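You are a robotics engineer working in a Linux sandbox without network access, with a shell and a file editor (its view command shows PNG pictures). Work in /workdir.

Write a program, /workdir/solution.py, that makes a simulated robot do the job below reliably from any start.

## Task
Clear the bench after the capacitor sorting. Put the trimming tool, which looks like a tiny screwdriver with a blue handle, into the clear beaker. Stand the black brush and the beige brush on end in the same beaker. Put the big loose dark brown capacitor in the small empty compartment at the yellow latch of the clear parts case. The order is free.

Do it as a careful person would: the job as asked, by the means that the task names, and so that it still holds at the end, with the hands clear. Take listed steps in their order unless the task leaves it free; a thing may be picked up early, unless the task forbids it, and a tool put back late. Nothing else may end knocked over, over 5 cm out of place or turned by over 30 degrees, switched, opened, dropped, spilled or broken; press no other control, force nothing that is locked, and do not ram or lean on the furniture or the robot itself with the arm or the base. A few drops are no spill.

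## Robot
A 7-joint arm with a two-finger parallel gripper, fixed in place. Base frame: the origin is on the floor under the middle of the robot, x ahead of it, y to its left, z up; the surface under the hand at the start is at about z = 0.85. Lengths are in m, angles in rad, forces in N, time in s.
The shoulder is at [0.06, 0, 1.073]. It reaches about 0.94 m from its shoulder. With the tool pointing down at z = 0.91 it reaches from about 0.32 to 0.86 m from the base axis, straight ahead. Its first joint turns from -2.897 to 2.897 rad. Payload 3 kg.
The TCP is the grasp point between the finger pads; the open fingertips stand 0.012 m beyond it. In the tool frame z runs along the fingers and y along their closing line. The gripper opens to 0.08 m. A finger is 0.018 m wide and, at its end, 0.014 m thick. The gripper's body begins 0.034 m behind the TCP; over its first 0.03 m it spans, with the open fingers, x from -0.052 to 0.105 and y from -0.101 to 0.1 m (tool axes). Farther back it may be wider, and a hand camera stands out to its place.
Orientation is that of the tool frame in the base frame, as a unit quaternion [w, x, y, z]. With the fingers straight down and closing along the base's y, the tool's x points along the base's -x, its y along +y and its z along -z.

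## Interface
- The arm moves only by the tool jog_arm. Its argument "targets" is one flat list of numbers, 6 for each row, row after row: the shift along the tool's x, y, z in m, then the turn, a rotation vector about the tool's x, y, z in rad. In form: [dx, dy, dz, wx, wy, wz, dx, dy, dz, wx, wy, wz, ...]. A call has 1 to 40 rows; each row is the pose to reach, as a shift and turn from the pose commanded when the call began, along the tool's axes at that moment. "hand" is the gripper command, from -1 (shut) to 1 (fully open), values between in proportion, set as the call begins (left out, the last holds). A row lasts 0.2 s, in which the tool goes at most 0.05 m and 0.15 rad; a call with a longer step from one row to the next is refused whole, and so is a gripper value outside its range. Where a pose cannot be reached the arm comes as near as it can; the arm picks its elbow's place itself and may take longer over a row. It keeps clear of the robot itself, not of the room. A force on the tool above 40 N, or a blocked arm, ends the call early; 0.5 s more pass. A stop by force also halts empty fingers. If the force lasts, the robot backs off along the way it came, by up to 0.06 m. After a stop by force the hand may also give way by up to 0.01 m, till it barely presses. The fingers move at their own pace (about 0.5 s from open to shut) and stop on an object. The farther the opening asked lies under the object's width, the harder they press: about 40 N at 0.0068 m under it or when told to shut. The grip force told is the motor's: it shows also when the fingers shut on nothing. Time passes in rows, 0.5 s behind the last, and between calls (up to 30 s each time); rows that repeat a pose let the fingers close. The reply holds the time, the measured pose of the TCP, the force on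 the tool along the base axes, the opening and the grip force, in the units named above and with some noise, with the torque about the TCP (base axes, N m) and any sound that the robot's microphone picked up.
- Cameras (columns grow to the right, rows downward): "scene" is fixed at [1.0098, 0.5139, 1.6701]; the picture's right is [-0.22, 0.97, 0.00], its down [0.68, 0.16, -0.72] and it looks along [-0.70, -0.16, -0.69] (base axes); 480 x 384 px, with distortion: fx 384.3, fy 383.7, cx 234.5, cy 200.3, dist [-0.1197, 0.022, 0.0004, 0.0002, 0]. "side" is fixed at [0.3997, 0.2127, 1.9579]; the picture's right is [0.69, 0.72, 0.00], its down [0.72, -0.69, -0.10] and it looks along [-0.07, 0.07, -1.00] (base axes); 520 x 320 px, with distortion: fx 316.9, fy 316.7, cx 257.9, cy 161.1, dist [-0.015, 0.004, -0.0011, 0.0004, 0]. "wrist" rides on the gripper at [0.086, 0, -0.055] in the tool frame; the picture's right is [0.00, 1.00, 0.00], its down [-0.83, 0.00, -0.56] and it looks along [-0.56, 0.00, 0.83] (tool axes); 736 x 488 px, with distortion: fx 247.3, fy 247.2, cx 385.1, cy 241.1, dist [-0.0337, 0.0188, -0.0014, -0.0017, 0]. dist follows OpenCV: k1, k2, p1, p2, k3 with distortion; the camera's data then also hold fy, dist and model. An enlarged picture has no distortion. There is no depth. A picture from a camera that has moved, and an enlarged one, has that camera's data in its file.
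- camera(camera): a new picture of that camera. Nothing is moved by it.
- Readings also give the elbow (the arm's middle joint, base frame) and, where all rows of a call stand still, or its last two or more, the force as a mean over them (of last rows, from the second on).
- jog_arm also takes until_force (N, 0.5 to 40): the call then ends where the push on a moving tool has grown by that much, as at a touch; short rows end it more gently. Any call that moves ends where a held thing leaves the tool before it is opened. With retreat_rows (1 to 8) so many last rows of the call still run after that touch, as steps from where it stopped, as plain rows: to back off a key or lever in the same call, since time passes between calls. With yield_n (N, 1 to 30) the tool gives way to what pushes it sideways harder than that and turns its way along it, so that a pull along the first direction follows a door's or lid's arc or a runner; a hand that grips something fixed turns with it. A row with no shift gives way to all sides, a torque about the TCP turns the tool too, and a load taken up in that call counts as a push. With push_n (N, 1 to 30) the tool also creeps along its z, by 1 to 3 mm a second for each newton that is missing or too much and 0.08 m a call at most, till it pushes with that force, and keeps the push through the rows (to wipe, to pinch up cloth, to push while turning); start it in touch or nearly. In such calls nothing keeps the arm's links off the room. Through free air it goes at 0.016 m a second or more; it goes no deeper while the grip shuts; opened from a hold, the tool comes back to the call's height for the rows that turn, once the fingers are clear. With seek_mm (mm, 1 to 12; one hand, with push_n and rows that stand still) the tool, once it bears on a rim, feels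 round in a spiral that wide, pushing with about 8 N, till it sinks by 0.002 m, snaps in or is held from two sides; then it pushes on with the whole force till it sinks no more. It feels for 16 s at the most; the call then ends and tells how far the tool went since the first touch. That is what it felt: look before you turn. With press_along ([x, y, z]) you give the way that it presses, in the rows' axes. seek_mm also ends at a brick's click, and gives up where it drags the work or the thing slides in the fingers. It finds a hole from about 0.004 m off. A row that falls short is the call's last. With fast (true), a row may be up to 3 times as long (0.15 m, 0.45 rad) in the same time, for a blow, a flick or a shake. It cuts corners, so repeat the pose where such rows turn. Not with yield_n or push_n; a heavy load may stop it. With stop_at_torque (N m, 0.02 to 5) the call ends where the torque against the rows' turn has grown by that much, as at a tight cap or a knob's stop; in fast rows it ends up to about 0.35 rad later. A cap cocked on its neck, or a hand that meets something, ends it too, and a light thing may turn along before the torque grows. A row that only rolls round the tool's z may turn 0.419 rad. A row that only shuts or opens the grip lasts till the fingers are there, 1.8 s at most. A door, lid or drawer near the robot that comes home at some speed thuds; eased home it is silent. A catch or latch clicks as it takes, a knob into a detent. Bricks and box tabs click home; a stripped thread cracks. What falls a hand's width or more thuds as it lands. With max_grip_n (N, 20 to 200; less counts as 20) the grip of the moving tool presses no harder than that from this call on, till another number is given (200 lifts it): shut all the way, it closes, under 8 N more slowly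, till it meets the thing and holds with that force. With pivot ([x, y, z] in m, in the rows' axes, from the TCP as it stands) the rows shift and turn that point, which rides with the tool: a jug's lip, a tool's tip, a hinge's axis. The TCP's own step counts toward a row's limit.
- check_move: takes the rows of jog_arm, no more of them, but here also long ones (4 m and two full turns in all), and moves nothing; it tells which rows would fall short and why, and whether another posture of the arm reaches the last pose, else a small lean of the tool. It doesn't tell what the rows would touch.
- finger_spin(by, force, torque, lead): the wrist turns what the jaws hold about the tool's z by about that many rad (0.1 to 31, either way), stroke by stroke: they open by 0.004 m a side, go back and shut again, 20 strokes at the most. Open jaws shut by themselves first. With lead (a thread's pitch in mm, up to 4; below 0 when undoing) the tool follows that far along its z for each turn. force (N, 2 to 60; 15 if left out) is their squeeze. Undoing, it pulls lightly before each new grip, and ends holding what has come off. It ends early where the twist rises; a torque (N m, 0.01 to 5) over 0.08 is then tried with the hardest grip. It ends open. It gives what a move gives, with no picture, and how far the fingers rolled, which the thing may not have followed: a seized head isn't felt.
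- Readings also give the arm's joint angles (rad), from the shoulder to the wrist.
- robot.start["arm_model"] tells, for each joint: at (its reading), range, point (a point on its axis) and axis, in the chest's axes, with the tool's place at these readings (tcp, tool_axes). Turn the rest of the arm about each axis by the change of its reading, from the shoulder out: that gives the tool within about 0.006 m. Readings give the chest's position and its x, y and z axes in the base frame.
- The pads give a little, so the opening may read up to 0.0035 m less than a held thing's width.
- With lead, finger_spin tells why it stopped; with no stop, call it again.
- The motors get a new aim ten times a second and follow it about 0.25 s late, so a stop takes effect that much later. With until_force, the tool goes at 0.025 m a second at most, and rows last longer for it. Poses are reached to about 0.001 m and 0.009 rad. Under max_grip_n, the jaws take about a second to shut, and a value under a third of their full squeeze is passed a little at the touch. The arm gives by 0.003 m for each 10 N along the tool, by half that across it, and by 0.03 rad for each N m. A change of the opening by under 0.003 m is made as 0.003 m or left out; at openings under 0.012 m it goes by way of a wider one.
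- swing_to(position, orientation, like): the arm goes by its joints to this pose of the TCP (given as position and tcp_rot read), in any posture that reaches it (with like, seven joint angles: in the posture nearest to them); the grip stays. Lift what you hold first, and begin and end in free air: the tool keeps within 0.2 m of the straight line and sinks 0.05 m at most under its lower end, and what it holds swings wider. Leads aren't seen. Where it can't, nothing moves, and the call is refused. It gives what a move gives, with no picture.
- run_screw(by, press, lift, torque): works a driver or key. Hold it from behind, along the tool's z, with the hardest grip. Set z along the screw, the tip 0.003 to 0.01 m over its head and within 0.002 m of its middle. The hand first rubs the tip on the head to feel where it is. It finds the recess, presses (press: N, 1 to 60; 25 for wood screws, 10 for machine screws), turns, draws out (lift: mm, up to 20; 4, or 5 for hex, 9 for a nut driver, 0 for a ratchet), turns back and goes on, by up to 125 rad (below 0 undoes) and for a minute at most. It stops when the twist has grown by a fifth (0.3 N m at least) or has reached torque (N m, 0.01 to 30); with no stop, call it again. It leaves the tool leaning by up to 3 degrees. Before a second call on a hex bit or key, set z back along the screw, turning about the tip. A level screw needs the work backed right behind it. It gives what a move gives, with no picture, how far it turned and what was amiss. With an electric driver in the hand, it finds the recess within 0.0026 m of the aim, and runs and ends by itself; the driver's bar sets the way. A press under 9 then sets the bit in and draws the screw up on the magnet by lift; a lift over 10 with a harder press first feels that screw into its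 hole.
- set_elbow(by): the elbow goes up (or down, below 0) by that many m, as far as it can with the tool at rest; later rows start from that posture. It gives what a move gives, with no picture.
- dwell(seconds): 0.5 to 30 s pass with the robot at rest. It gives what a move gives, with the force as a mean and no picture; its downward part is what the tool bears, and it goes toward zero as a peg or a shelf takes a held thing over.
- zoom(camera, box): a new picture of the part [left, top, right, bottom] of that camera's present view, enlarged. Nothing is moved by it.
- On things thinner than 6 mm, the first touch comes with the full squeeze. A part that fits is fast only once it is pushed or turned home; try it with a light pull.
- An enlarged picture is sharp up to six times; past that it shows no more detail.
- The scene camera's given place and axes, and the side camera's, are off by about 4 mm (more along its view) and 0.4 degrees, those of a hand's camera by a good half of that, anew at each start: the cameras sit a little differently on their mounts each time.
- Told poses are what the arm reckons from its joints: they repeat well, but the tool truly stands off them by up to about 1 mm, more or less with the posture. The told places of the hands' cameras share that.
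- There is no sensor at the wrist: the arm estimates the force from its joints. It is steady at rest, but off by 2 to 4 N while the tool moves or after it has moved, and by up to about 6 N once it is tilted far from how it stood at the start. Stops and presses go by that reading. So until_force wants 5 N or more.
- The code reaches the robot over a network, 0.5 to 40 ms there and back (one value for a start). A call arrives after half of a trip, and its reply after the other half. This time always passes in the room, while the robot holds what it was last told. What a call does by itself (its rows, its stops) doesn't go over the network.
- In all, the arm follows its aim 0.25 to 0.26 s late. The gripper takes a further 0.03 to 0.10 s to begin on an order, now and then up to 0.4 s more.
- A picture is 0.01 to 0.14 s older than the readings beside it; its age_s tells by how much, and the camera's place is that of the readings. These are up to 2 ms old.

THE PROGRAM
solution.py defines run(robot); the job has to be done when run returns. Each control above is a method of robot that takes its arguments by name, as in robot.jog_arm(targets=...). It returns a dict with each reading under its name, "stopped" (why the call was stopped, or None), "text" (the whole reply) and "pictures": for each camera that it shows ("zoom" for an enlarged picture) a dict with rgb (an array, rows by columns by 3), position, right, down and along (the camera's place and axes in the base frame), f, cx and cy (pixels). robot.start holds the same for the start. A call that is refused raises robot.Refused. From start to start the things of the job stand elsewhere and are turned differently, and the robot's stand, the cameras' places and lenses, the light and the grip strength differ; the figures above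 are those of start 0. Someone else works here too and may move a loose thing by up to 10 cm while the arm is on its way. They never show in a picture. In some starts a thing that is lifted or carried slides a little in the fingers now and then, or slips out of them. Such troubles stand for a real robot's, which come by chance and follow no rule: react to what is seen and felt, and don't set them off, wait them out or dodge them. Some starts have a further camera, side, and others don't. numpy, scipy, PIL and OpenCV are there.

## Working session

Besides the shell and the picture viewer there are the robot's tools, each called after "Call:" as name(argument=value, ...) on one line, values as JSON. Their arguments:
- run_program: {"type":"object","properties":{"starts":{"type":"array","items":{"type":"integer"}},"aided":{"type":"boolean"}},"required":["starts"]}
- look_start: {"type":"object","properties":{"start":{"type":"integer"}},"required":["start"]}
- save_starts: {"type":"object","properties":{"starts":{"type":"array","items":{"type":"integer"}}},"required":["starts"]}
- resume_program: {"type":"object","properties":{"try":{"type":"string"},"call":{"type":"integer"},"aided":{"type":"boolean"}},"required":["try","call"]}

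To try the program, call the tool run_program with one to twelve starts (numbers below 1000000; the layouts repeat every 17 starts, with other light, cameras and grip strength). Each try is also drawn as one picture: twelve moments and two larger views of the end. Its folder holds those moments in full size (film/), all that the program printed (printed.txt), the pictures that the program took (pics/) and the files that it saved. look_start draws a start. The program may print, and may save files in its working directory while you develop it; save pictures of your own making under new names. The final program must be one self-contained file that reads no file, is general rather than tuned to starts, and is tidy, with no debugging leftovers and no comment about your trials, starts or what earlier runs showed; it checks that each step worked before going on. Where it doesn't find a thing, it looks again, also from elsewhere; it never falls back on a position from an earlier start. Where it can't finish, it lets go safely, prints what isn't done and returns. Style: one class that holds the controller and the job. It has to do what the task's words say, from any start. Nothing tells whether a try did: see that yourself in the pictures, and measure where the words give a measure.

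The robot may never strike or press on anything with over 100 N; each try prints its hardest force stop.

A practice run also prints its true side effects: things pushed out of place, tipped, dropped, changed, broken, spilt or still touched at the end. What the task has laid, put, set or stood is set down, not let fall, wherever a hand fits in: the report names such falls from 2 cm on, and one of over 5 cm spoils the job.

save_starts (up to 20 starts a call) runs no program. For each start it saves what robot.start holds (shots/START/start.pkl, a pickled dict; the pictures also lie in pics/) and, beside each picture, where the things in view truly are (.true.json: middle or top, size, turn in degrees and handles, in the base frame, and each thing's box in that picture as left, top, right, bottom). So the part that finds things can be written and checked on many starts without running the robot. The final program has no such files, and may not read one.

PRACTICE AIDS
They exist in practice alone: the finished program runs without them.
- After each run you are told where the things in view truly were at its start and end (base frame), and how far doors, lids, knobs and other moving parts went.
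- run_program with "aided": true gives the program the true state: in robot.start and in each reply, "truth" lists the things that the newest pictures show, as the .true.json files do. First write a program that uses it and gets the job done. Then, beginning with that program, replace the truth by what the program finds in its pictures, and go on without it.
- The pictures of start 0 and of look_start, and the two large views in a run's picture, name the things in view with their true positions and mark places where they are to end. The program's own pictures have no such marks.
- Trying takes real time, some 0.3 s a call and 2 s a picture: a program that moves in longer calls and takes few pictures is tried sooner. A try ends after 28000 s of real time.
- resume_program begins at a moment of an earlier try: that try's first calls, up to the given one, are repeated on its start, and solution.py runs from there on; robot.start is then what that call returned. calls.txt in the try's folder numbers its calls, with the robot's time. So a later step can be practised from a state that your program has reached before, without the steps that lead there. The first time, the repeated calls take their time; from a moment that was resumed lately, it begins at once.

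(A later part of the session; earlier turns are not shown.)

```bash
cd /workdir; cat dev/build.sh; cat dev/debug.py; sed -n 1,330p dev/final.py
```

```text
#!/bin/bash
cd /workdir
if [ "$1" = clean ]; then cp dev/final.py solution.py; else cat dev/final.py dev/debug.py > solution.py; fi
[ "$1" = extra ] && sed -i 's/^EXTRA = False/EXTRA = True/' solution.py
python3 -m py_compile solution.py && rm -rf __pycache__


import pickle, traceback, time, sys
TRUE = {TOOL: ('trimming tool', -0.018), BLACK: ('board brush', -0.0135), BEIGE: ('flux brush', -0.0135),
        CAPACITOR: ('4700 microfarad radial capacitor', -0.0035), BEAKER: ('lab beaker', 0.002), LATCH: ('empty latch compartment', 0)}
EXTRA = False

class Spy:
    def __init__(self, robot, job): self.r, self.j, self.start, self.Refused, self.n = robot, job, robot.start, robot.Refused, 0
    def __getattr__(self, name):
        def call(**kw):
            self.n += 1
            r = getattr(self.r, name)(**kw)
            if name == 'check_move' and 'would fall short' in r: self.j.log('   short:', str(r['would fall short'])[:200])
            if name == 'camera' or name == 'zoom':
                self.j.truth = {t['name']: t for t in r.get('truth', [])}
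                pic = list(r['pictures'].values())[0]
                self.j.data.append(dict(n=self.n, tag=sys._getframe(3).f_code.co_name, pic={k: v for k, v in pic.items() if k != 'rgb'},
                    now={k: v for k, v in self.j.now.items() if k not in ('pictures', 'truth', 'text')}, truth=self.j.truth,
                    state=pickle.dumps(dict(held=self.j.held, known=self.j.known, stowed=self.j.stowed, mount=self.j.mount))))
            elif r.get('stopped'): self.j.log('   STOP', name, r['stopped'][:160], r.get('position'), r.get('force'), r.get('width'))
            if name == 'jog_arm' and r.get('sound'): self.j.log('   SOUND', r.get('sound'))
            return r
        return call

class Debug(BenchJob):
    def __init__(self, robot):
        self.file = open('log.txt', 'w'); self.data = []; self.truth = {}
        super().__init__(Spy(robot, self))
    def log(self, *a):
        np.set_printoptions(legacy="1.25")
        a = [np.round(x, 3).tolist() if isinstance(x, (np.ndarray, float, np.floating)) else x for x in a]
        print(f"{self.robot.n:3d} {self.now['time_s']:5.0f}", *a, file=self.file, flush=True)
    def true(self, name):
        t = self.truth.get(TRUE[name][0])
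        if t is None: return None
        a = np.radians(t['yaw'])
        if name == LATCH: return np.array(t['top']) - 0.035 * self.heading(a + np.pi / 2), t
        return np.array(t['centre']) + TRUE[name][1] * self.heading(a), t
    def inhand(self):
        r = self.true(self.held['name'])
        if r:
            p, R = self.tool(); h = self.held; off = TRUE[h['name']][1]
            c = h['centre'] - off * h['along']; al = R @ h['along']
            self.log('   inhand err mm', np.round(((np.array(r[1]['centre']) - p) @ R - c) * 1000, 1), 'true tilt', r[1]['tilt'], 'yaw', r[1]['yaw'], 'est', int(round(np.degrees(np.arcsin(abs(al[2]))))), int(round(np.degrees(np.arctan2(al[1], al[0])))), 'w', self.now['width'], 'z', p[2])
    def look(self):
        v = super().look()
        if self.held: self.inhand()
        return v
    def move(self, *a, **k):
        r = super().move(*a, **k)
        if self.held and EXTRA:
            self.robot.camera(camera='wrist'); self.inhand()
        return r
    def spot(self, view, name, around, half):
        old = self.known.get(name)
        ok = super().spot(view, name, around, half)
        r = self.true(name); k = self.known.get(name)
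        if ok: self.log(' spot', name, round(k['fit'], 2), 'err', np.round((k['centre'] - r[0])[:2] * 1000, 1) if r else None, 'moved', int(self.apart(old['centre'], k['centre']) * 1000) if old else None)
        elif half > 0.15: self.log(' NOSPOT', name, [round(f['fit'], 2) for f in self.find(view, name, around, half)], 'around', np.asarray(around), 'true', r and (r[1].get('centre'), r[1].get('tilt')))
        return ok
    def confirm(self, view, name):
        k = super().confirm(view, name); r = self.true(name)
        if k: self.log(' confirm', name, round(k['fit'], 2), 'err', np.round((k['centre'] - r[0])[:2] * 1000, 1) if r else None)
        elif name != BEAKER or self.apart(view['eye'], self.known[name]['centre']) < 0.13: self.log(' NOCONFIRM', name, [round(f['fit'], 2) for f in self.find(view, name, self.known[name]['centre'], 0.02)], self.known[name]['centre'], 'true', r and r[0])
        return k
    def find_standing(self, views, n):
        p = super().find_standing(views, n); t = self.true(n)
        there = t and self.apart(t[1]['centre'], self.known[BEAKER]['centre']) < 0.04
        self.log(' standing' if there else ' absent', n, round(p['fit'], 2), *(['err', np.round((p['centre'] - TRUE[n][1] * p['along'] - t[1]['centre']) * 1000), 'lean', int(np.degrees(np.arccos(abs(p['along'][2])))), 'true tilt', t[1]['tilt']] if there else []))
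        return p
    def survey(self, *a, **k):
        r = super().survey(*a, **k)
        self.log('survey', {n: [round(p['fit'], 2) for p in v[:3]] for n, v in r.items()}, self.mount * 1000)
        return r
    def choose_grasp(self, name, *a, **k):
        g = super().choose_grasp(name, *a, **k)
        self.log('GRASP', name, a, g and (np.round(g['goal'], 3).tolist(), g['grip'], g['width'], round(g['cost'], 2)))
        return g
    def placements(self, *a, **k):
        r = super().placements(*a, **k)
        self.log(' place', [(round(p['goal'][3], 2), round(p['goal'][4], 2), round(p['gap'] * 1000, 1), round(p['cost'] * 1000)) for p in r[:4]], np.round((r[0]['goal'][:3] - a[0]) * 1000) if r else None)
        return r
    def sink(self, goal, *a, **k):
        r = super().sink(goal, *a, **k)
        self.log(' sink', goal, 'short', round(r * 1000, 1), 'q', np.round(self.now['joint angles'], 1), 'F', self.now['force'])
        return r
    def grip(self, width):
        super().grip(width); self.log(' grip', self.now['width'], self.now['grasp_force'], self.now['force'])
    def leave_pole(self):
        super().leave_pole(); self.log('LEFT POLE', self.here(), np.round(self.now['joint angles'], 2), self.now['elbow'])
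    def lay_down(self, *a, **k):
        self.log('LAY DOWN'); return super().lay_down(*a, **k)
    def attempt(self, step, *a):
        def wrapped(*b):
            try: step(*b)
            except Exception as t:
                self.log('TROUBLE', step.__name__, repr(t)[:300], self.here(), np.round(self.now['joint angles'], 1)); raise
        wrapped.__name__ = step.__name__
        return super().attempt(wrapped, *a)
    def find_held(self, view):
        p = super().find_held(view); h = self.held; sh = THINGS[h['name']]
        self.log(' gauge', round(p['fit'], 2), np.round(1000 * (p['centre'] - h['centre'] + np.outer([-sh['half'], sh['tip']], p['along'] - h['along']))[:, [0, 2]], 1))
        return p
    def has_slid(self, view):
        r = super().has_slid(view)
        if r: self.log('SLID'); self.inhand()
        return r
    def inspect_case(self):
        super().inspect_case(); t = self.true(CAPACITOR)
        self.log(' case', self.stowed.get(CAPACITOR, {}).get('fit'), 'true', t and np.round(1000 * (np.array(t[1]['centre']) - self.compartment())))

def run(robot):
    job = Debug(robot); t = time.process_time()
    try: job.run()
    except Exception:
        job.log(traceback.format_exc()); print(traceback.format_exc()[-600:])
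    job.log('END cpu', time.process_time() - t)
    pickle.dump(dict(data=job.data, bareness=job.bareness), open('data.pkl', 'wb'))
"""Clears the bench: tool and brushes into the beaker, the big capacitor into the parts case.

A pose is [x, y, z, yaw, tilt]: the tool's x heads along yaw and is raised by tilt.
A rod is taken with the hand tilted one way and stood up by tilting the hand the other way.
"""
import itertools

import cv2
import numpy as np
from scipy import ndimage, optimize
from scipy.spatial.transform import Rotation

BENCH = 0.85
UP = np.array([0.0, 0.0, 1.0])
RISE = np.array([0.0, 0.0, 1.0, 0.0, 0.0])
SHOULDER = np.array([0.06, 0.0, 1.073])
POLE = np.array([-0.167, 0.166])
CAMERA = np.array([0.086, 0.0, -0.055])
PAD_CORNER = (0.0085, 0.0095, -0.006)
WRIST_RANGE = (-2.1, 3.6)
MAP_HALF, MAP_CELL = 1.1, 0.001

RIM_Z, RIM_RADIUS, BEAKER_FLOOR = BENCH + 0.094, 0.0345, BENCH + 0.003
LATCH_Z, CASE_FLOOR = BENCH + 0.0613, BENCH + 0.002

TOOL, BLACK, BEIGE, CAPACITOR = "trimming tool", "black brush", "beige brush", "capacitor"
BEAKER, LATCH = "beaker", "latch"
# Lengths count from the middle of the handle or can toward the blade, bristles or leads.
# down: which way the end lies that goes in first; grips: where the fingers take hold to put it away;
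# gap: how far above the floor of its place the hand may have to let go of it.
BRUSH = dict(half=0.0525, tip=0.0795, radius=0.005, rest=0.005, tip_radius=0.007,
             down=-1, grips=(0.0445, 0.038), gap=0.019)
THINGS = {
    TOOL: dict(colour="blue", half=0.023, tip=0.059, radius=0.0065, rest=0.0045, tip_radius=0.0015,
               down=1, grips=(-0.013,), gap=0.028),
    BLACK: dict(BRUSH, colour="black"),
    BEIGE: dict(BRUSH, colour="tan"),
    CAPACITOR: dict(colour="lump", half=0.0165, tip=0.0235, radius=0.009, rest=0.009, tip_radius=0.004, gap=0.036),
}
COVERS = {TOOL: ("tan", "black"), BLACK: ("tan",), BEIGE: ()}
PLACES = {TOOL: BEAKER, BLACK: BEAKER, BEIGE: BEAKER, CAPACITOR: LATCH}
SURE = {TOOL: 0.55, BLACK: 0.62, BEIGE: 0.5, CAPACITOR: 0.62, BEAKER: 0.42, LATCH: 0.6}
TRIES = 10


class BenchJob:
    def __init__(self, robot):
        self.robot = robot
        self.now = robot.start
        self.rng = np.random.default_rng(0)
        self.yaw = self.azimuth(self.now["position"]) + np.pi - self.now["joint angles"][6]
        self.mount = np.zeros(3)
        self.known = {}
        self.stowed = {}
        self.held = None
        self.tries = dict.fromkeys(THINGS, 0)
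        self.misses = dict.fromkeys(THINGS, 0)
        self.bench_cells = self.grid([0, 0], MAP_HALF, 0.004, BENCH)
        self.bareness = np.full(self.bench_cells.shape[:2], -1.0, np.float32)

    # Geometry

    @staticmethod
    def heading(angle):
        return np.stack([np.cos(angle), np.sin(angle), 0 * angle], -1)

    @staticmethod
    def azimuth(point):
        return np.arctan2(point[1] - SHOULDER[1], point[0] - SHOULDER[0])

    @staticmethod
    def apart(a, b):
        return np.linalg.norm((np.asarray(a)[..., :2] - np.asarray(b)[..., :2]), axis=-1)

    @staticmethod
    def frame(yaw, tilt):
        c, s, ct, st = np.cos(yaw), np.sin(yaw), np.cos(tilt), np.sin(tilt)
        x = np.stack([c * ct, s * ct, st], -1)
        z = np.stack([c * st, s * st, -ct], -1)
        return np.stack([x, np.cross(z, x), z], -1)

    @staticmethod
    def grid(centre, half, step, z):
        ticks = np.arange(-half, half + step / 2, step)
        return np.stack(np.broadcast_arrays(centre[0] + ticks[:, None], centre[1] + ticks, z), -1)

    def yaws(self, point, direction):
        """The headings along a direction that the wrist can turn to over a point."""
        neutral = self.azimuth(point) + np.pi
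        turn = (np.arctan2(direction[1], direction[0]) - neutral - WRIST_RANGE[0]) % (2 * np.pi) + WRIST_RANGE[0]
        return [neutral + turn] if turn < WRIST_RANGE[1] else []

    @staticmethod
    def finger_parts(width):
        """Eight corners for each convex piece of the two fingers, in the tool frame."""
        sections = [(0.009, 0, 0.0145, 0.012), (0.009, 0, 0.0145, -0.005),
                    (0.0105, 0.011, 0.0255, -0.022), (0.0105, 0.011, 0.0255, -0.034)]
        return np.array([[(x, side * (width / 2 + y), z) for half, inner, outer, z in sections[i:i + 2]
                          for x in (-half, half) for y in (inner, outer)] for side in (1, -1) for i in range(3)])

    @staticmethod
    def skin(corners, step):
        """Points on the faces of a six-sided solid."""
        corners = np.reshape(corners, (2, 2, 2, 3))
        counts = [int(np.linalg.norm(np.diff(corners, axis=i), axis=-1).max() / step) + 2 for i in range(3)]
        weights = [np.linspace([1, 0], [0, 1], n) for n in counts]
        points = np.einsum("ai,bj,ck,ijkx->abcx", *weights, corners)
        outer = np.ones(counts, bool)
        outer[1:-1, 1:-1, 1:-1] = False
        return points[outer]

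    def hand_points(self, width):
        """Fingers, body, camera and wrist as points in the tool frame."""
        boxes = [((-0.021, 0.021), (-0.102, 0.102), (-0.045, -0.034), 0.005),
                 ((-0.028, 0.028), (-0.104, 0.104), (-0.125, -0.045), 0.008),
                 ((-0.052, -0.030), (-0.017, 0.017), (-0.083, -0.045), 0.006),
                 ((0.074, 0.109), (-0.016, 0.016), (-0.084, -0.048), 0.006),
                 ((0.030, 0.080), (-0.012, 0.012), (-0.100, -0.068), 0.008),
                 ((-0.075, 0.045), (-0.075, 0.045), (-0.150, -0.105), 0.015)]
        points = [self.skin(part, 0.004) for part in self.finger_parts(width)]
        points += [self.skin(list(itertools.product(x, y, z)), step) for x, y, z, step in boxes]
        ring = self.heading(np.arange(0, 2 * np.pi, 0.13))
        points += [ring * (0.1 + 0.06 * np.sin(a)) + UP * (0.06 * np.cos(a) - 0.207) for a in (0, 0.5, 1.0, 1.5)]
        return np.vstack(points)

    def thing_points(self, name, pose, step=0.003):
        shape, along = THINGS[name], pose["along"]
        side = np.cross(along, UP + [0.01, 0.02, 0])
        side /= np.linalg.norm(side)
        angles = np.arange(0, 2 * np.pi, step / 0.006)
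        ring = np.outer(np.cos(angles), side) + np.outer(np.sin(angles), np.cross(along, side))
        back = shape["tip" if name == CAPACITOR else "half"]
        lengths = np.linspace(-back, shape["tip"], int((back + shape["tip"]) / step) + 1)
        radii = np.where(np.abs(lengths) > shape["half"], shape["tip_radius"], shape["radius"])
        return (pose["centre"] + lengths[:, None, None] * along + radii[:, None, None] * ring).reshape(-1, 3)

    def load_points(self, width):
        points = self.hand_points(width)
        return np.vstack([points, self.thing_points(self.held["name"], self.held)]) if self.held else points

    # The room as a height map

    def relief(self, margin, without=None, stray=0.0):
        """Height of what stands at each millimetre of the bench, widened by a margin; the beaker may have strayed."""
        def cell(points):
            return np.round((np.asarray(points)[..., 1::-1] + MAP_HALF) / MAP_CELL).astype(np.int32)

        def rectangle(origin, along, lengths, half_width):
            across = np.cross(UP, along) * half_width
            return cell([origin + along * lengths[i] + across * side for i, side in ((0, 1), (1, 1), (1, -1), (0, -1))])

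        coarse = self.clutter()
        size = 4 * len(coarse) - 3
        ground = cv2.resize(coarse, (size, size), interpolation=cv2.INTER_NEAREST)
        for name, pose in self.known.items():
            if name in THINGS:
                shape = THINGS[name]
                lengths = (-shape["half"] - 0.008, shape["tip"] + 0.008)
                outline = rectangle(pose["centre"], pose["along"], lengths, shape["radius"] + 0.008)
                cv2.fillConvexPoly(ground, outline, BENCH)
        if LATCH in self.known:
            edge, inward = self.known[LATCH]["centre"], self.known[LATCH]["along"]
            cv2.fillConvexPoly(ground, rectangle(edge, inward, (-0.004, 0.26), 0.165), LATCH_Z)
            cv2.fillConvexPoly(ground, rectangle(edge, inward, (-0.02, 0), 0.033), LATCH_Z)
            cv2.fillConvexPoly(ground, rectangle(edge, inward, (0.001, 0.069), 0.0295), CASE_FLOOR)
        solids = [self.thing_points(name, pose, 0.001) for name, pose in {**self.known, **self.stowed}.items()
                  if name in THINGS and name != without]
        if BEAKER in self.known:
            middle = tuple(cell(self.known[BEAKER]["centre"]).tolist())
            cv2.circle(ground, middle, 39, RIM_Z + 0.001, -1)
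            cv2.circle(ground, middle, 32, BEAKER_FLOOR, -1)
            if stray:
                top = BENCH + 0.125 if {BLACK, BEIGE} & set(self.stowed) else RIM_Z
                zone = cv2.circle(np.zeros_like(ground), middle, 39 + int(stray / MAP_CELL), top, -1)
                ground = np.maximum(ground, zone)
        for points in solids:
            index = np.clip(cell(points), 0, size - 1)
            np.maximum.at(ground, (index[:, 1], index[:, 0]), points[:, 2])
        return cv2.dilate(ground, (self.disc if margin < 0.008 else self.square)(2 * margin / MAP_CELL))

    def bench_top(self):
        """Mask of the bench's top: the hull of the largest bright, plain area."""
        bright = cv2.morphologyEx((self.bareness > 0.78).astype(np.uint8), cv2.MORPH_OPEN, self.disc(7))
        outlines = cv2.findContours(bright, cv2.RETR_EXTERNAL, cv2.CHAIN_APPROX_SIMPLE)[0]
        top = np.zeros_like(bright)
        return cv2.fillConvexPoly(top, cv2.convexHull(max(outlines, key=cv2.contourArea)), 1) if outlines else top

    def clutter(self):
        """Bench never seen bare carries something: small spots and the heaps by the case are low, the rest tall."""
        taken = cv2.erode(self.bench_top(), self.disc(5)) & (self.bareness >= 0) & (self.bareness < 0.5)
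        taken = cv2.morphologyEx(taken, cv2.MORPH_OPEN, self.disc(3))
        heights = np.float32(BENCH + 0.02 * taken)
        heights[cv2.morphologyEx(taken, cv2.MORPH_OPEN, self.disc(11)) > 0] = BENCH + 0.16
        if LATCH in self.known:
            heights[(taken > 0) & (self.apart(self.bench_cells, self.known[LATCH]["centre"]) < 0.36)] = BENCH + 0.038
        return heights

    def chart(self, view):
        near = self.apart(self.bench_cells, view["eye"]) < 1.6 * (view["eye"][2] - BENCH)
        seen = near & (self.sample(view, "seen", self.bench_cells) > 0.9)
        self.bareness[seen] = np.maximum(self.bareness, self.sample(view, "bare", self.bench_cells))[seen]

    @staticmethod
    def lowest(ground, places, points):
        """How low the TCP may sink at each place, with these points riding on it."""
        cells = ((np.atleast_2d(places)[:, None, 1::-1] + MAP_HALF) / MAP_CELL).astype(np.float32)
        cells = cells + (points[:, 1::-1] / MAP_CELL).astype(np.float32)
        heights = cv2.remap(ground, cells, None, cv2.INTER_NEAREST, borderMode=cv2.BORDER_REPLICATE)
        return (heights - points[:, 2].astype(np.float32)).max(1)

    def fits(self, ground, pose, points):
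        """Whether points of the tool frame are clear of the ground at a pose."""
        return self.lowest(ground, pose, points @ self.frame(*pose[3:]).T)[0] < pose[2]

    # Motion

    def tool(self):
        w, x, y, z = self.now["tcp_rot"]
        return np.array(self.now["position"]), Rotation.from_quat([x, y, z, w]).as_matrix()

    def here(self):
        position, axes = self.tool()
        turn = np.arctan2(axes[0, 1], -axes[1, 1]) - self.yaw
        return np.r_[position, self.yaw + (turn + np.pi) % (2 * np.pi) - np.pi, np.arctan2(axes[2, 0], -axes[2, 2])]

    def rows(self, path):
        """Shifts and turns from the present pose; the turns run on past half a circle."""
        position, axes = self.tool()
        quaternions = Rotation.from_matrix(axes.T @ self.frame(path[:, 3], path[:, 4])).as_quat()
        quaternions *= np.cumprod(np.sign((quaternions * np.vstack([[0, 0, 0, 1], quaternions[:-1]])).sum(1)))[:, None]
        sines = np.linalg.norm(quaternions[:, :3], axis=1, keepdims=True)
        turns = quaternions[:, :3] * 2 * np.arctan2(sines, quaternions[:, 3:]) / np.maximum(sines, 1e-9)
        return np.hstack([(path[:, :3] - position) @ axes, turns]).ravel().tolist()

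    def steps(self, stops, step, turn):
        stops = np.vstack([self.here(), *stops])
        change = np.diff(stops, axis=0)
        effort = np.maximum(np.linalg.norm(change[:, :3], axis=1) / step, np.linalg.norm(change[:, 3:], axis=1) / turn)
        marks = np.r_[0, np.cumsum(effort + 1e-6)]
        times = np.linspace(0, marks[-1], int(marks[-1]) + 2)[1:]
        return np.stack([np.interp(times, marks, column) for column in stops.T], 1)

    def move(self, *stops, step=0.03, turn=0.1, **options):
        """Goes through the stops; False if a touch ended the move early."""
        path = self.steps(stops, step, turn)
        tolerance = 0.006 + 0.012 * self.apart(path[0], path[-1])
        for part in np.array_split(path, len(path) // 40 + 1):
            self.yaw = (self.here()[3] + part[-1, 3]) / 2
            self.now = self.robot.jog_arm(targets=self.rows(part), **options)
            self.yaw = self.here()[3]
            self.check_hold()
            if self.now["stopped"]:
                return False
        miss = np.abs(self.here() - path[-1])
        if miss[:3].max() > tolerance or miss[3:].max() > 0.06:
            raise RuntimeError("the arm fell short of its aim")
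        return True

    def check_hold(self):
        if self.held and self.now["width"] < 0.004:
            self.end_hold()
            raise RuntimeError("it slipped from the fingers")

    def end_hold(self):
        position, axes = self.tool()
        held, self.held = self.held, None
        self.known[held["name"]] = dict(centre=position + axes @ held["centre"], along=axes @ held["along"], fit=0.0)

    def grip(self, width):
        self.now = self.robot.jog_arm(targets=[0.0] * 18, hand=float(np.clip(width / 0.04 - 1, -1, 1)), max_grip_n=60)

    def sweep(self, goal, count):
        """Poses from here to the goal on an arc round the shoulder."""
        here = self.here()
        path = np.linspace(here, goal, count)
        angles = np.linspace(self.azimuth(here), self.azimuth(goal), count)
        radii = np.linspace(self.apart(here, SHOULDER), self.apart(goal, SHOULDER), count)
        path[:, :2] = (SHOULDER + radii[:, None] * self.heading(angles))[:, :2]
        return path

    def travel(self, goal, width=None):
        """Goes to a pose in free air, rising over whatever stands on the way."""
        points = self.load_points(max(width or 0, self.now["width"]))
        ground = self.relief(0.012, stray=0.1 if self.held and self.held["name"] != CAPACITOR else 0.0)
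        path = self.sweep(goal, 41)
        clearance = 0.02 if self.held else 0.035
        needs = np.array([self.lowest(ground, pose, points @ self.frame(*pose[3:]).T)[0] for pose in path]) + clearance
        spans = np.maximum(np.abs(np.arange(41) - np.arange(41)[:, None]) - 2, 0)
        path[:, 2] = np.maximum(path[:, 2], (needs - 0.01 * spans).max(1))
        options = dict(step=0.03, turn=0.1) if self.held else dict(step=0.04, turn=0.13)
        if width is not None:
            options["hand"] = width / 0.04 - 1
        if not ((path[0, 2] < self.here()[2] + 0.003 or self.move(path[0])) and self.move(*path, **options)):
            raise RuntimeError("the arm met something on its way")

    def wrist(self, pose):
        return pose[..., :3] - 0.21 * self.frame(pose[..., 3], pose[..., 4])[..., 2]

    def passes(self, path):
        return "would fall short" not in self.robot.check_move(targets=self.rows(path))

    def reaches(self, goal):
        """Whether the arm can go over to a pose and down onto it, clear of the pole on its stand."""
        path = self.sweep(goal, 12)[1:]
        path[:, 2] = max(self.now["position"][2], goal[2] + 0.1)
        return self.apart(self.wrist(path), POLE).min() > 0.17 and self.passes(np.vstack([path, goal]))

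    def leave_pole(self):
        """Brings the hand from beside the pole over the bench; a route is angles and radii round the shoulder.

        A forearm that lies behind the pole only gets free if the hand passes between pole and shoulder.
        """
        here = self.here()
        begin = self.azimuth(here)
        first = (begin, self.apart(here, SHOULDER))
        routes = [[first, (1.5, 0.47)]]
        routes += [[first, (3.1, 0.43), (3.1, tucked), (1.1, tucked), (1.1, 0.47)] for tucked in (0.09, 0.14, 0.04)]
        for route, height in itertools.product(routes, (1.22, 1.18)):
            angles, radii = np.vstack([np.linspace(a, b, 9)[1:] for a, b in zip(route, route[1:])]).T
            places = SHOULDER + radii[:, None] * self.heading(angles)
            path = np.c_[places[:, :2], np.full(len(places), height), here[3] + angles - begin, 0 * angles]
            if self.passes(path) and self.move(*path):
                return
        raise RuntimeError("the arm does not get past the pole")

    def strain(self, pose):
        """Grows as a pose folds the arm tight, stretches it out, nears the pole or winds up the wrist."""
        reach = np.linalg.norm(self.wrist(pose) - SHOULDER)
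        turn = abs(pose[3] - self.azimuth(pose) - np.pi - np.mean(WRIST_RANGE))
        cramp = max(0.38 - reach, reach - 0.72, 0.22 - self.apart(self.wrist(pose), POLE), 0)
```

```bash
cd /workdir; sed -n 330,700p dev/final.py
```

```text
        cramp = max(0.38 - reach, reach - 0.72, 0.22 - self.apart(self.wrist(pose), POLE), 0)
        return 10 * cramp + max(turn - 1.6, 0) + 0.05 * turn

    def sink(self, goal):
        """Lowers the hand by feel; returns how far above the goal it ended. A touch counts if it comes again."""
        for _ in range(4):
            height = self.now["position"][2]
            if height < goal[2] + 0.015 or self.move(goal + 0.01 * RISE, step=0.005, until_force=6):
                self.move(goal, step=0.002, until_force=6)
            short = self.now["position"][2] - goal[2]
            if short < 0.002 or self.now["position"][2] > height - 0.006:
                break
        return short

    # Pictures

    @staticmethod
    def ramp(value, zero, one):
        return np.clip((value - zero) / (one - zero), 0, 1).astype(np.float32)

    @staticmethod
    def disc(size):
        return cv2.getStructuringElement(cv2.MORPH_ELLIPSE, (int(size) | 1,) * 2)

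    @staticmethod
    def square(size):
        return np.ones((int(size) | 1,) * 2, np.uint8)

    @staticmethod
    def pixels(view, points):
        rays = (points - view["eye"]).astype(np.float32) @ view["lens"].T.astype(np.float32)
        return rays[..., :2] / np.maximum(rays[..., 2:], 1e-3)

    def sample(self, view, layer, points, interpolation=cv2.INTER_LINEAR):
        at = self.pixels(view, points)
        return cv2.remap(view[layer], at.reshape(len(at), -1, 2), None, interpolation).reshape(at.shape[:-1])

    def look(self):
        return self.digest(self.robot.camera(camera="wrist")["pictures"]["wrist"])

    def digest(self, picture):
        """Undistorts a wrist picture and splits it into layers that depend little on the light."""
        fx, fy = picture["f"], picture.get("fy", picture["f"])
        matrix = np.array([[fx, 0, picture["cx"]], [0, fy, picture["cy"]], [0, 0, 1]])
        rgb = cv2.undistort(picture["rgb"], matrix, np.array(picture.get("dist", np.zeros(5))))
        position, axes = self.tool()
        view = dict(eye=picture["position"] + axes @ self.mount, tcp=position, axes=axes,
                    lens=matrix @ np.array([picture["right"], picture["down"], picture["along"]]))
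        seen = np.pad(np.ones(np.subtract(rgb.shape[:2], 6), np.uint8), 3)
        for part in self.finger_parts(self.now["width"]):
            cv2.fillConvexPoly(seen, cv2.convexHull(self.pixels(view, position + part @ axes.T).astype(np.int32)), 0)
        seen[int(self.pixels(view, position + axes @ [0.019, 0, -0.034])[1]):] = 0
        seen = cv2.erode(seen, self.disc(15), borderValue=1)
        smooth = cv2.GaussianBlur(rgb.astype(np.float32), (0, 0), 0.7) + 4
        grey = smooth.mean(2)
        white = np.median(smooth[(seen > 0) & (grey > 0.75 * np.percentile(grey[seen > 0], 93))], 0)
        scale = fx / max(view["eye"][2] - BENCH, 0.12)
        shade = grey / cv2.morphologyEx(cv2.GaussianBlur(grey, (0, 0), 1.5), cv2.MORPH_CLOSE, self.square(0.05 * scale))
        warm = np.log(smooth[..., 0] / smooth[..., 2] * white[2] / white[0])
        red, green = smooth[..., 0] / white[0], smooth[..., 1] / smooth[..., 0]
        ramp = self.ramp
        dark = ramp(shade, 0.65, 0.45)
        solid = np.maximum(ramp(shade, 0.68, 0.5), ramp(np.abs(warm), 0.12, 0.28))
        view.update(
            seen=seen.astype(np.float32), grey=grey, shade=shade,
            lump=cv2.morphologyEx(solid, cv2.MORPH_CLOSE, self.disc(0.008 * scale)),
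            blue=ramp(-warm, 0.35, 0.7) * ramp(shade, 0.65, 0.5),
            black=dark * ramp(np.abs(warm), 0.4, 0.22),
            brown=dark * ramp(warm, 0.1, 0.3),
            warm=ramp(warm, 0.1, 0.28),
            tan=ramp(warm, 0.12, 0.32) * ramp(warm, 1.3, 1.0) * ramp(shade, 0.3, 0.45),
            yellow=ramp(warm, 0.5, 1.1) * ramp(green, 0.4, 0.55) * ramp(red, 0.4, 0.6),
            line=ramp(grey / cv2.morphologyEx(grey, cv2.MORPH_CLOSE, self.disc(4 + 0.004 * scale)), 0.95, 0.72),
            bare=(cv2.morphologyEx(solid, cv2.MORPH_CLOSE, self.disc(0.016 * scale)) < 0.3) * grey / white.mean())
        for layer, dx, dy in (("sides", 1, 0), ("ends", 0, 1)):
            slope = np.linalg.norm(cv2.Sobel(cv2.GaussianBlur(smooth, (0, 0), 0.6), cv2.CV_32F, dx, dy), axis=2)
            view[layer] = slope / (cv2.dilate(slope, np.ones((1 + 8 * dy, 1 + 8 * dx), np.uint8)) + 25)
        return view

    def climb(self, score, start, spread, rounds=7):
        """Refines a guess by ever narrower random trials."""
        best, spread = np.array(start, float), np.array(spread, float)
        for _ in range(rounds):
            trials = best + self.rng.normal(size=(250, len(best))) * spread
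            trials[0] = best
            best = trials[np.argsort(-score(trials))[:8]].mean(0)
            spread = spread * 0.62
        return best, float(score(best[None])[0])

    def calibrate(self, views):
        """Finds how the camera sits on its mount from the edges of the dark finger pads."""
        x, y, z = PAD_CORNER
        share = np.linspace(0.15, 0.85, 10)[:, None]
        edge = np.vstack([share * [0, 0, 0.016], share * [-2 * x, 0, 0]]) + [x, y + self.now["width"] / 2, z]

        def contrast(shifts):
            total = 0
            for view, offset in itertools.product(views, (0.0003, 0.0006, 0.001, -0.0003, -0.0006, -0.001)):
                points = edge + [0, offset, 0]
                points = np.vstack([points, points * [1, -1, 1]]) - shifts[:, None]
                grey = self.sample(view, "grey", view["tcp"] + points @ view["axes"].T)
                total += np.sign(offset) * np.log(grey + 1).mean(1)
            return total / 3 / len(views)

        shift, fit = self.climb(contrast, np.zeros(3), [0.003] * 3, 10)
        if fit > 0.3:
            self.mount = self.mount + shift
            for view in views:
                view["eye"] = view["eye"] + view["axes"] @ shift

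    def patch(self, view, layer, centre, along, across, lengths, widths):
        """Mean of a layer over a small lattice, for each of many poses."""
        s, t = (v.reshape(-1, 1) for v in np.meshgrid(lengths, widths))
        points = centre[:, None] + s * along[:, None] + t * across[:, None]
        seen = self.sample(view, "seen", points)
        return (self.sample(view, layer, points) * seen).sum(1) / np.maximum(seen.sum(1), 0.3 * len(s))

    def likeness(self, view, name, centre, along, step=0.003, colour=None):
        """How well the picture shows a thing at each of many poses, 1 at best."""
        shape = THINGS[name]
        half, radius, colour = shape["half"], shape["radius"], colour or shape["colour"]
        sight = centre - view["eye"]
        distance = np.linalg.norm(sight, axis=1, keepdims=True)
        across = np.cross(along, sight / distance)
        across /= np.linalg.norm(across, axis=1, keepdims=True) + 1e-9
        end_on = np.abs((along * sight).sum(1, keepdims=True)) / distance
        along = along + np.cross(sight / distance, across) * end_on * 0.7 * radius / half

        def mean(layer, lengths, widths):
            return self.patch(view, layer, centre, along, across, lengths, widths)

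        body = np.linspace(0.001 - half, half - 0.001, int(2 * half / step) + 2)
        inner = np.linspace(0.001 - radius, radius - 0.001, 4)
        outer = radius + np.array([0.0015, 0.004])
        ends, beyond = half - np.array([0.001, 0.003]), half + np.array([0.001, 0.003, 0.006])
        score = 0.75 * (mean(colour, body, inner) - mean(colour, body, np.r_[-outer, outer]))
        if name in (BLACK, BEIGE):
            bristles = half + np.linspace(0.012, 0.026, 5)
            tuft = mean("brown", bristles, inner[1:3]) - mean("brown", beyond + 0.027, inner[1:3])
            return score + 0.25 * (mean(colour, -ends, inner) - mean(colour, -beyond, inner) + tuft - 1)
        score += 0.25 * (mean(colour, np.r_[-ends, ends], inner) - mean(colour, np.r_[-beyond, beyond], inner))
        if name == CAPACITOR:
            brown = self.ramp(mean("brown", body, np.linspace(0.002 - radius, radius - 0.002, 7)), 0, 0.15)
            score += (0.1 + 0.3 * self.ramp(distance[:, 0], 0.42, 0.3)) * (brown - 1)
            around = [mean(colour, side * (half + np.array([0.011, 0.015])), inner) for side in (1, -1)]
            around += [mean(colour, body, side * (radius + np.array([0.006, 0.01]))) for side in (1, -1)]
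            score -= 0.35 * np.max(around, 0)
        return score

    def find(self, view, name, around, half):
        """Poses at which the picture shows a thing near a place, the best first."""
        finder = {BEAKER: self.find_rim, LATCH: self.find_latch}.get(name)
        found = finder(view, around, half) if finder else self.find_lying(view, name, around, half)
        return sorted(found, key=lambda pose: -pose["fit"])

    def find_lying(self, view, name, around, half):
        z = BENCH + THINGS[name]["rest"]

        def score(x, step=0.003):
            return self.likeness(view, name, np.c_[x[:, :2], np.full(len(x), z)], self.heading(x[:, 2]), step)

        cells = self.grid(around, half, 0.004, z)
        filled = self.sample(view, THINGS[name]["colour"], cells) * self.sample(view, "seen", cells)
        cells = cells[(filled > 0.5) & (cv2.blur(filled, (13, 13)) < 0.55) & (self.apart(cells, SHOULDER) < 0.8)]
        if not len(cells):
            return []
        angles = np.arange(0, 2 * np.pi, 0.13) if name in (BLACK, BEIGE) else np.arange(0, np.pi, 0.2)
        scores = np.array([score(np.c_[cells[:, :2], np.full(len(cells), angle)], 0.015) for angle in angles])
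        best = scores.max(0)
        found = []
        while len(found) < 6 and best.max() > 0.15:
            k = best.argmax()
            one_way = self.climb(score, [*cells[k, :2], angles[scores[:, k].argmax()]], [0.003, 0.003, 0.08])
            turned = one_way[0] + [0, 0, np.pi] + np.arange(-0.03, 0.03, 0.002)[:, None] * self.heading(one_way[0][2])
            other_way = self.climb(score, turned[score(turned).argmax()], [0.002, 0.002, 0.04])
            both_ways = [dict(centre=np.r_[x[:2], z], along=self.heading(x[2]), fit=fit)
                         for x, fit in (one_way, other_way)]
            if name == TOOL:
                min(both_ways, key=lambda pose: self.blade(view, pose["centre"], pose["along"]))["fit"] -= 0.1
            found += both_ways
            best[self.apart(cells, cells[k]) < 0.04] = 0
        return found

    def blade(self, view, centre, along):
        """Strength of a thin line leaving the tool's handle this way."""
        lengths, widths = np.linspace(0.028, 0.056, 30), np.linspace(-0.006, 0.006, 25)
        points = centre + lengths[:, None, None] * along + widths[:, None] * np.cross(UP, along)
        profile = np.median(self.sample(view, "shade", points), 0)
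        return np.abs(profile[8:-8] - (profile[3:-13] + profile[13:-3]) / 2).max()

    def find_rim(self, view, around, half):
        ring = self.heading(np.arange(0, 2 * np.pi, np.pi / 24))

        def score(x):
            centre = np.c_[x, np.full(len(x), RIM_Z)][:, None]
            on, inside, outside = (self.sample(view, "line", centre + ring * (RIM_RADIUS + d))
                                   for d in (0, -0.004, 0.005))
            seen = self.sample(view, "seen", centre + ring * RIM_RADIUS)
            return ((on - (inside + outside) / 2) * seen).mean(1) / np.maximum(seen.mean(1), 0.75)

        cells = self.grid(around, half + 0.04, 0.0015, RIM_Z)
        off_rim = np.abs(self.apart(self.grid([0, 0], 0.042, 0.0015, 0.0), [0, 0]) - RIM_RADIUS)
        on, beside = (np.exp(-((off_rim - d) / 0.001) ** 2) for d in (0, 0.0045))
        lines = self.sample(view, "line", cells) * self.sample(view, "seen", cells)
        response = cv2.filter2D(lines, -1, on / on.sum() - beside / beside.sum())
        x, fit = self.climb(score, cells.reshape(-1, 3)[response.argmax(), :2], [0.001, 0.001])
        return [dict(centre=np.r_[x, RIM_Z], fit=fit)]

    def find_latch(self, view, around, half):
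        """The middle of the latch's inner edge, and the way into the case."""
        span, depth = np.linspace(-0.029, 0.029, 12), np.linspace(-0.012, -0.002, 4)
        lip = np.array([0.0005, 0.0015, 0.003])

        def score(x):
            centre, inward = np.c_[x[:, :2], np.full(len(x), LATCH_Z)], self.heading(x[:, 2])

            def mean(lengths, widths):
                return self.patch(view, "yellow", centre, inward, np.cross(UP, inward), lengths, widths)

            ends = mean(depth, np.r_[lip - 0.0318, 0.0318 - lip]) - mean(depth, np.r_[-lip - 0.0318, 0.0318 + lip])
            edge = mean(-lip, span) - mean(lip, span)
            return (ends + edge + mean(depth - 0.004, span) - mean([-0.04, 0.01], span)) / 3

        cells = self.grid(around, half + 0.04, 0.002, LATCH_Z)
        mask = self.sample(view, "yellow", cells) * self.sample(view, "seen", cells) > 0.5
        count, labels, stats, _ = cv2.connectedComponentsWithStats(mask.astype(np.uint8))
        found = []
        for k in range(1, count):
            if 150 < stats[k, cv2.CC_STAT_AREA] < 900:
                points = cells[labels == k][:, :2]
                middle = points.mean(0)
                inward = np.linalg.eigh(np.cov(points.T))[1][:, 0]
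                inward = inward * np.sign(inward @ (middle - SHOULDER[:2]))
                guess = [*(middle + 0.011 * inward), np.arctan2(inward[1], inward[0])]
                x, fit = self.climb(score, guess, [0.003, 0.003, 0.1])
                found.append(dict(centre=np.r_[x[:2], LATCH_Z], along=self.heading(x[2]), fit=fit))
        return found

    def find_standing(self, views, name):
        """The pose at which several pictures show a rod with its foot on the beaker's floor; others may cover it."""
        shape = THINGS[name]
        views = [dict(view, seen=view["seen"] * np.prod([1 - view[layer] for layer in COVERS[name]], 0))
                 for view in views]
        floor = np.r_[self.known[BEAKER]["centre"][:2], BEAKER_FLOOR + 0.002]
        foot_to_middle = shape["tip"] if shape["down"] > 0 else shape["half"]
        colour = "warm" if name == BEIGE else shape["colour"]

        def poses(x):
            upward = np.c_[x[:, 2:], np.sqrt(np.maximum(1 - (x[:, 2:] ** 2).sum(1), 0.01))]
            return floor + x[:, :2] @ np.eye(2, 3) + upward * foot_to_middle, -shape["down"] * upward

        def score(x, step=0.006):
            outside = np.maximum(np.linalg.norm(x[:, :2], axis=1) - 0.033, 0)
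            return np.mean([self.likeness(view, name, *poses(x), step, colour) for view in views], 0) - 30 * outside

        directions = self.heading(self.rng.uniform(0, 2 * np.pi, (2, 16000)))[..., :2]
        feet, tops = directions * 0.03 * self.rng.uniform(0, 1, (2, 16000, 1)) ** 0.4
        rise = 0.05 if name == TOOL else 0.092
        trials = np.c_[feet, (tops - feet) / np.hypot(rise, self.apart(tops, feet))[:, None]]
        starts = trials[np.argsort(-score(trials, 0.02))[:4]]
        results = [self.climb(score, start, [0.004, 0.004, 0.05, 0.05]) for start in starts]
        x, fit = max(results, key=lambda result: result[1])
        centre, along = poses(x[None])
        return dict(centre=centre[0], along=along[0], fit=fit)

    def find_held(self, view):
        """The held rod's pose in the tool frame, from the outline of the face that it turns to the camera."""
        name, centre, along = (self.held[key] for key in ("name", "centre", "along"))
        shape = THINGS[name]
        half, grip, angle = shape["half"], -centre @ along, np.arctan2(along[2], along[0])
        sides = np.array([(s, y, 0.004) for s in np.linspace(0.004 - half, half - 0.004, 24)
                          for y in (shape["radius"] - 0.0001, 0.0001 - shape["radius"])])
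        tip = (shape["tip"], min(shape["tip_radius"] / 2, 0.003), min(shape["tip_radius"], 0.004))
        ends = [(-half, 0.003, 0.004), (half, 0.003, 0.004), tip]
        ends = np.array([(s, y, h) for s, width, h in ends for y in np.linspace(-width, width, 4)])
        usual = np.array([0.018, 0.014, 0.35, 0.001, 0.015])
        bounds = np.c_[-usual, usual]
        bounds[0] = min(grip - half, -usual[0]), max(grip + half, usual[0])

        def poses(x):
            way = np.c_[np.cos(angle + x[:, 2]), x[:, 4], np.sin(angle + x[:, 2])]
            shift = x[:, [0]] * way + x[:, [1]] * np.cross([0, 1, 0], way) + x[:, [3]] * [0, 1, 0]
            return centre + grip * (along - way) + shift, way

        def score(x):
            middle, way = poses(x)
            across = np.broadcast_to([0.0, 1.0, 0.0], way.shape)
            axes = np.stack([way, across, np.cross(across, way) * np.sign(along[0])], 1)
            total = -0.035 * np.minimum(np.linalg.norm((x / usual)[:, :3], axis=1), 2)
            for layer, points, weight in (("sides", sides, 0.7), ("ends", ends, 0.3)):
                points = view["tcp"] + (middle[:, None] + points @ axes) @ view["axes"].T
                total += weight * self.sample(view, layer, points, cv2.INTER_CUBIC).mean(1)
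            return total

        best = optimize.differential_evolution(
            lambda x: -score(x.T), bounds, strategy="rand1bin", popsize=60, maxiter=90, tol=0, mutation=(0.3, 0.8),
            recombination=0.9, seed=0, polish=False, x0=np.zeros(5), updating="deferred", vectorized=True)
        middle, way = poses(best.x[None] * [1, 1, 1, 0, 0])
        return dict(centre=middle[0], along=way[0], fit=-best.fun)

    # Looking for things

    def look_from(self, pose):
        self.travel(pose, None if self.held else 0.08)
        return self.look()

    def viewpoint(self, angle, radius, height, yaw, tilt):
        """The hand's pose that puts the camera at an angle and radius from the shoulder and a height over the bench."""
        eye = np.r_[(SHOULDER + radius * self.heading(angle))[:2], BENCH + height]
        return np.r_[eye - self.frame(yaw, tilt) @ CAMERA, yaw, tilt]

    def look_at(self, place, height):
        """Looks down on a place from straight above, as far as the arm reaches."""
        angle, radius = self.azimuth(place), np.clip(self.apart(place, SHOULDER), 0.25, 0.78)
        poses = [self.viewpoint(angle, radius, height, angle + np.pi + turn, 0.35) for turn in np.arange(-1.4, 3, 0.7)]
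        return self.look_from(min(poses, key=lambda pose: self.strain(pose) + 0.1 * abs(pose[3] - self.yaw)))

    def survey(self, names, radius, height, shift=0.0):
        """Looks over all the bench within reach; returns for each name the likely poses, the best first."""
        angles = np.arange(1.7 - shift, -0.7, -0.55)
        if self.azimuth(self.now["position"]) < angles.mean():
            angles = angles[::-1]
        views = [self.look_from(self.viewpoint(angle, radius, height, angle + np.pi, 0.2)) for angle in angles]
        if not self.mount.any():
            self.calibrate(views)
        leads = {name: [] for name in names}
        for view, angle in zip(views, angles):
            self.chart(view)
            for name in names:
                leads[name] += self.find(view, name, SHOULDER + (radius + 0.12) * self.heading(angle), 0.42)
        top = self.bench_cells[cv2.erode(self.bench_top(), self.disc(7)) > 0]
        for name, poses in leads.items():
            leads[name] = []
            for pose in sorted(poses, key=lambda pose: -pose["fit"]):
                distinct = all(self.apart(pose["centre"], other["centre"]) > 0.04 for other in leads[name])
                if pose["fit"] > 0.6 * SURE[name] and distinct and (self.apart(top, pose["centre"]) < 0.004).any():
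                    leads[name].append(pose)
        return leads

    def note(self, name, pose):
        if name == BEAKER and BEAKER in self.known:
            for rod in set(self.stowed) - {CAPACITOR}:
                self.stowed[rod]["centre"] += pose["centre"] - self.known[BEAKER]["centre"]
        self.known[name] = pose

    def spot(self, view, name, around, half):
        """Notes where the picture surely shows a thing; False if it does not."""
        found = self.find(view, name, around, half)
        if found and found[0]["fit"] > SURE[name]:
            self.note(name, found[0])
            return True
        return False

    def confirm(self, view, name):
        """A thing's pose in the picture if it still is where it was noted, else None."""
        noted = self.known[name]
        for pose in self.find(view, name, noted["centre"], 0.02):
            in_line = name == BEAKER or pose["along"] @ noted["along"] > 0.98
            if pose["fit"] > 0.65 * SURE[name] and self.apart(pose["centre"], noted["centre"]) < 0.007 and in_line:
                return pose
        return None

    def locate(self, name):
        """Finds a thing from close by, searching the bench if need be; returns the picture that shows it."""
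        def places():
            if name in self.known:
                yield self.known[name]["centre"]
            for sweep in ((0.4, 0.42, 0.27), (0.55, 0.32, 0.0)):
                yield from (pose["centre"] for pose in self.survey([name], *sweep)[name][:3])

        for place in places():
```

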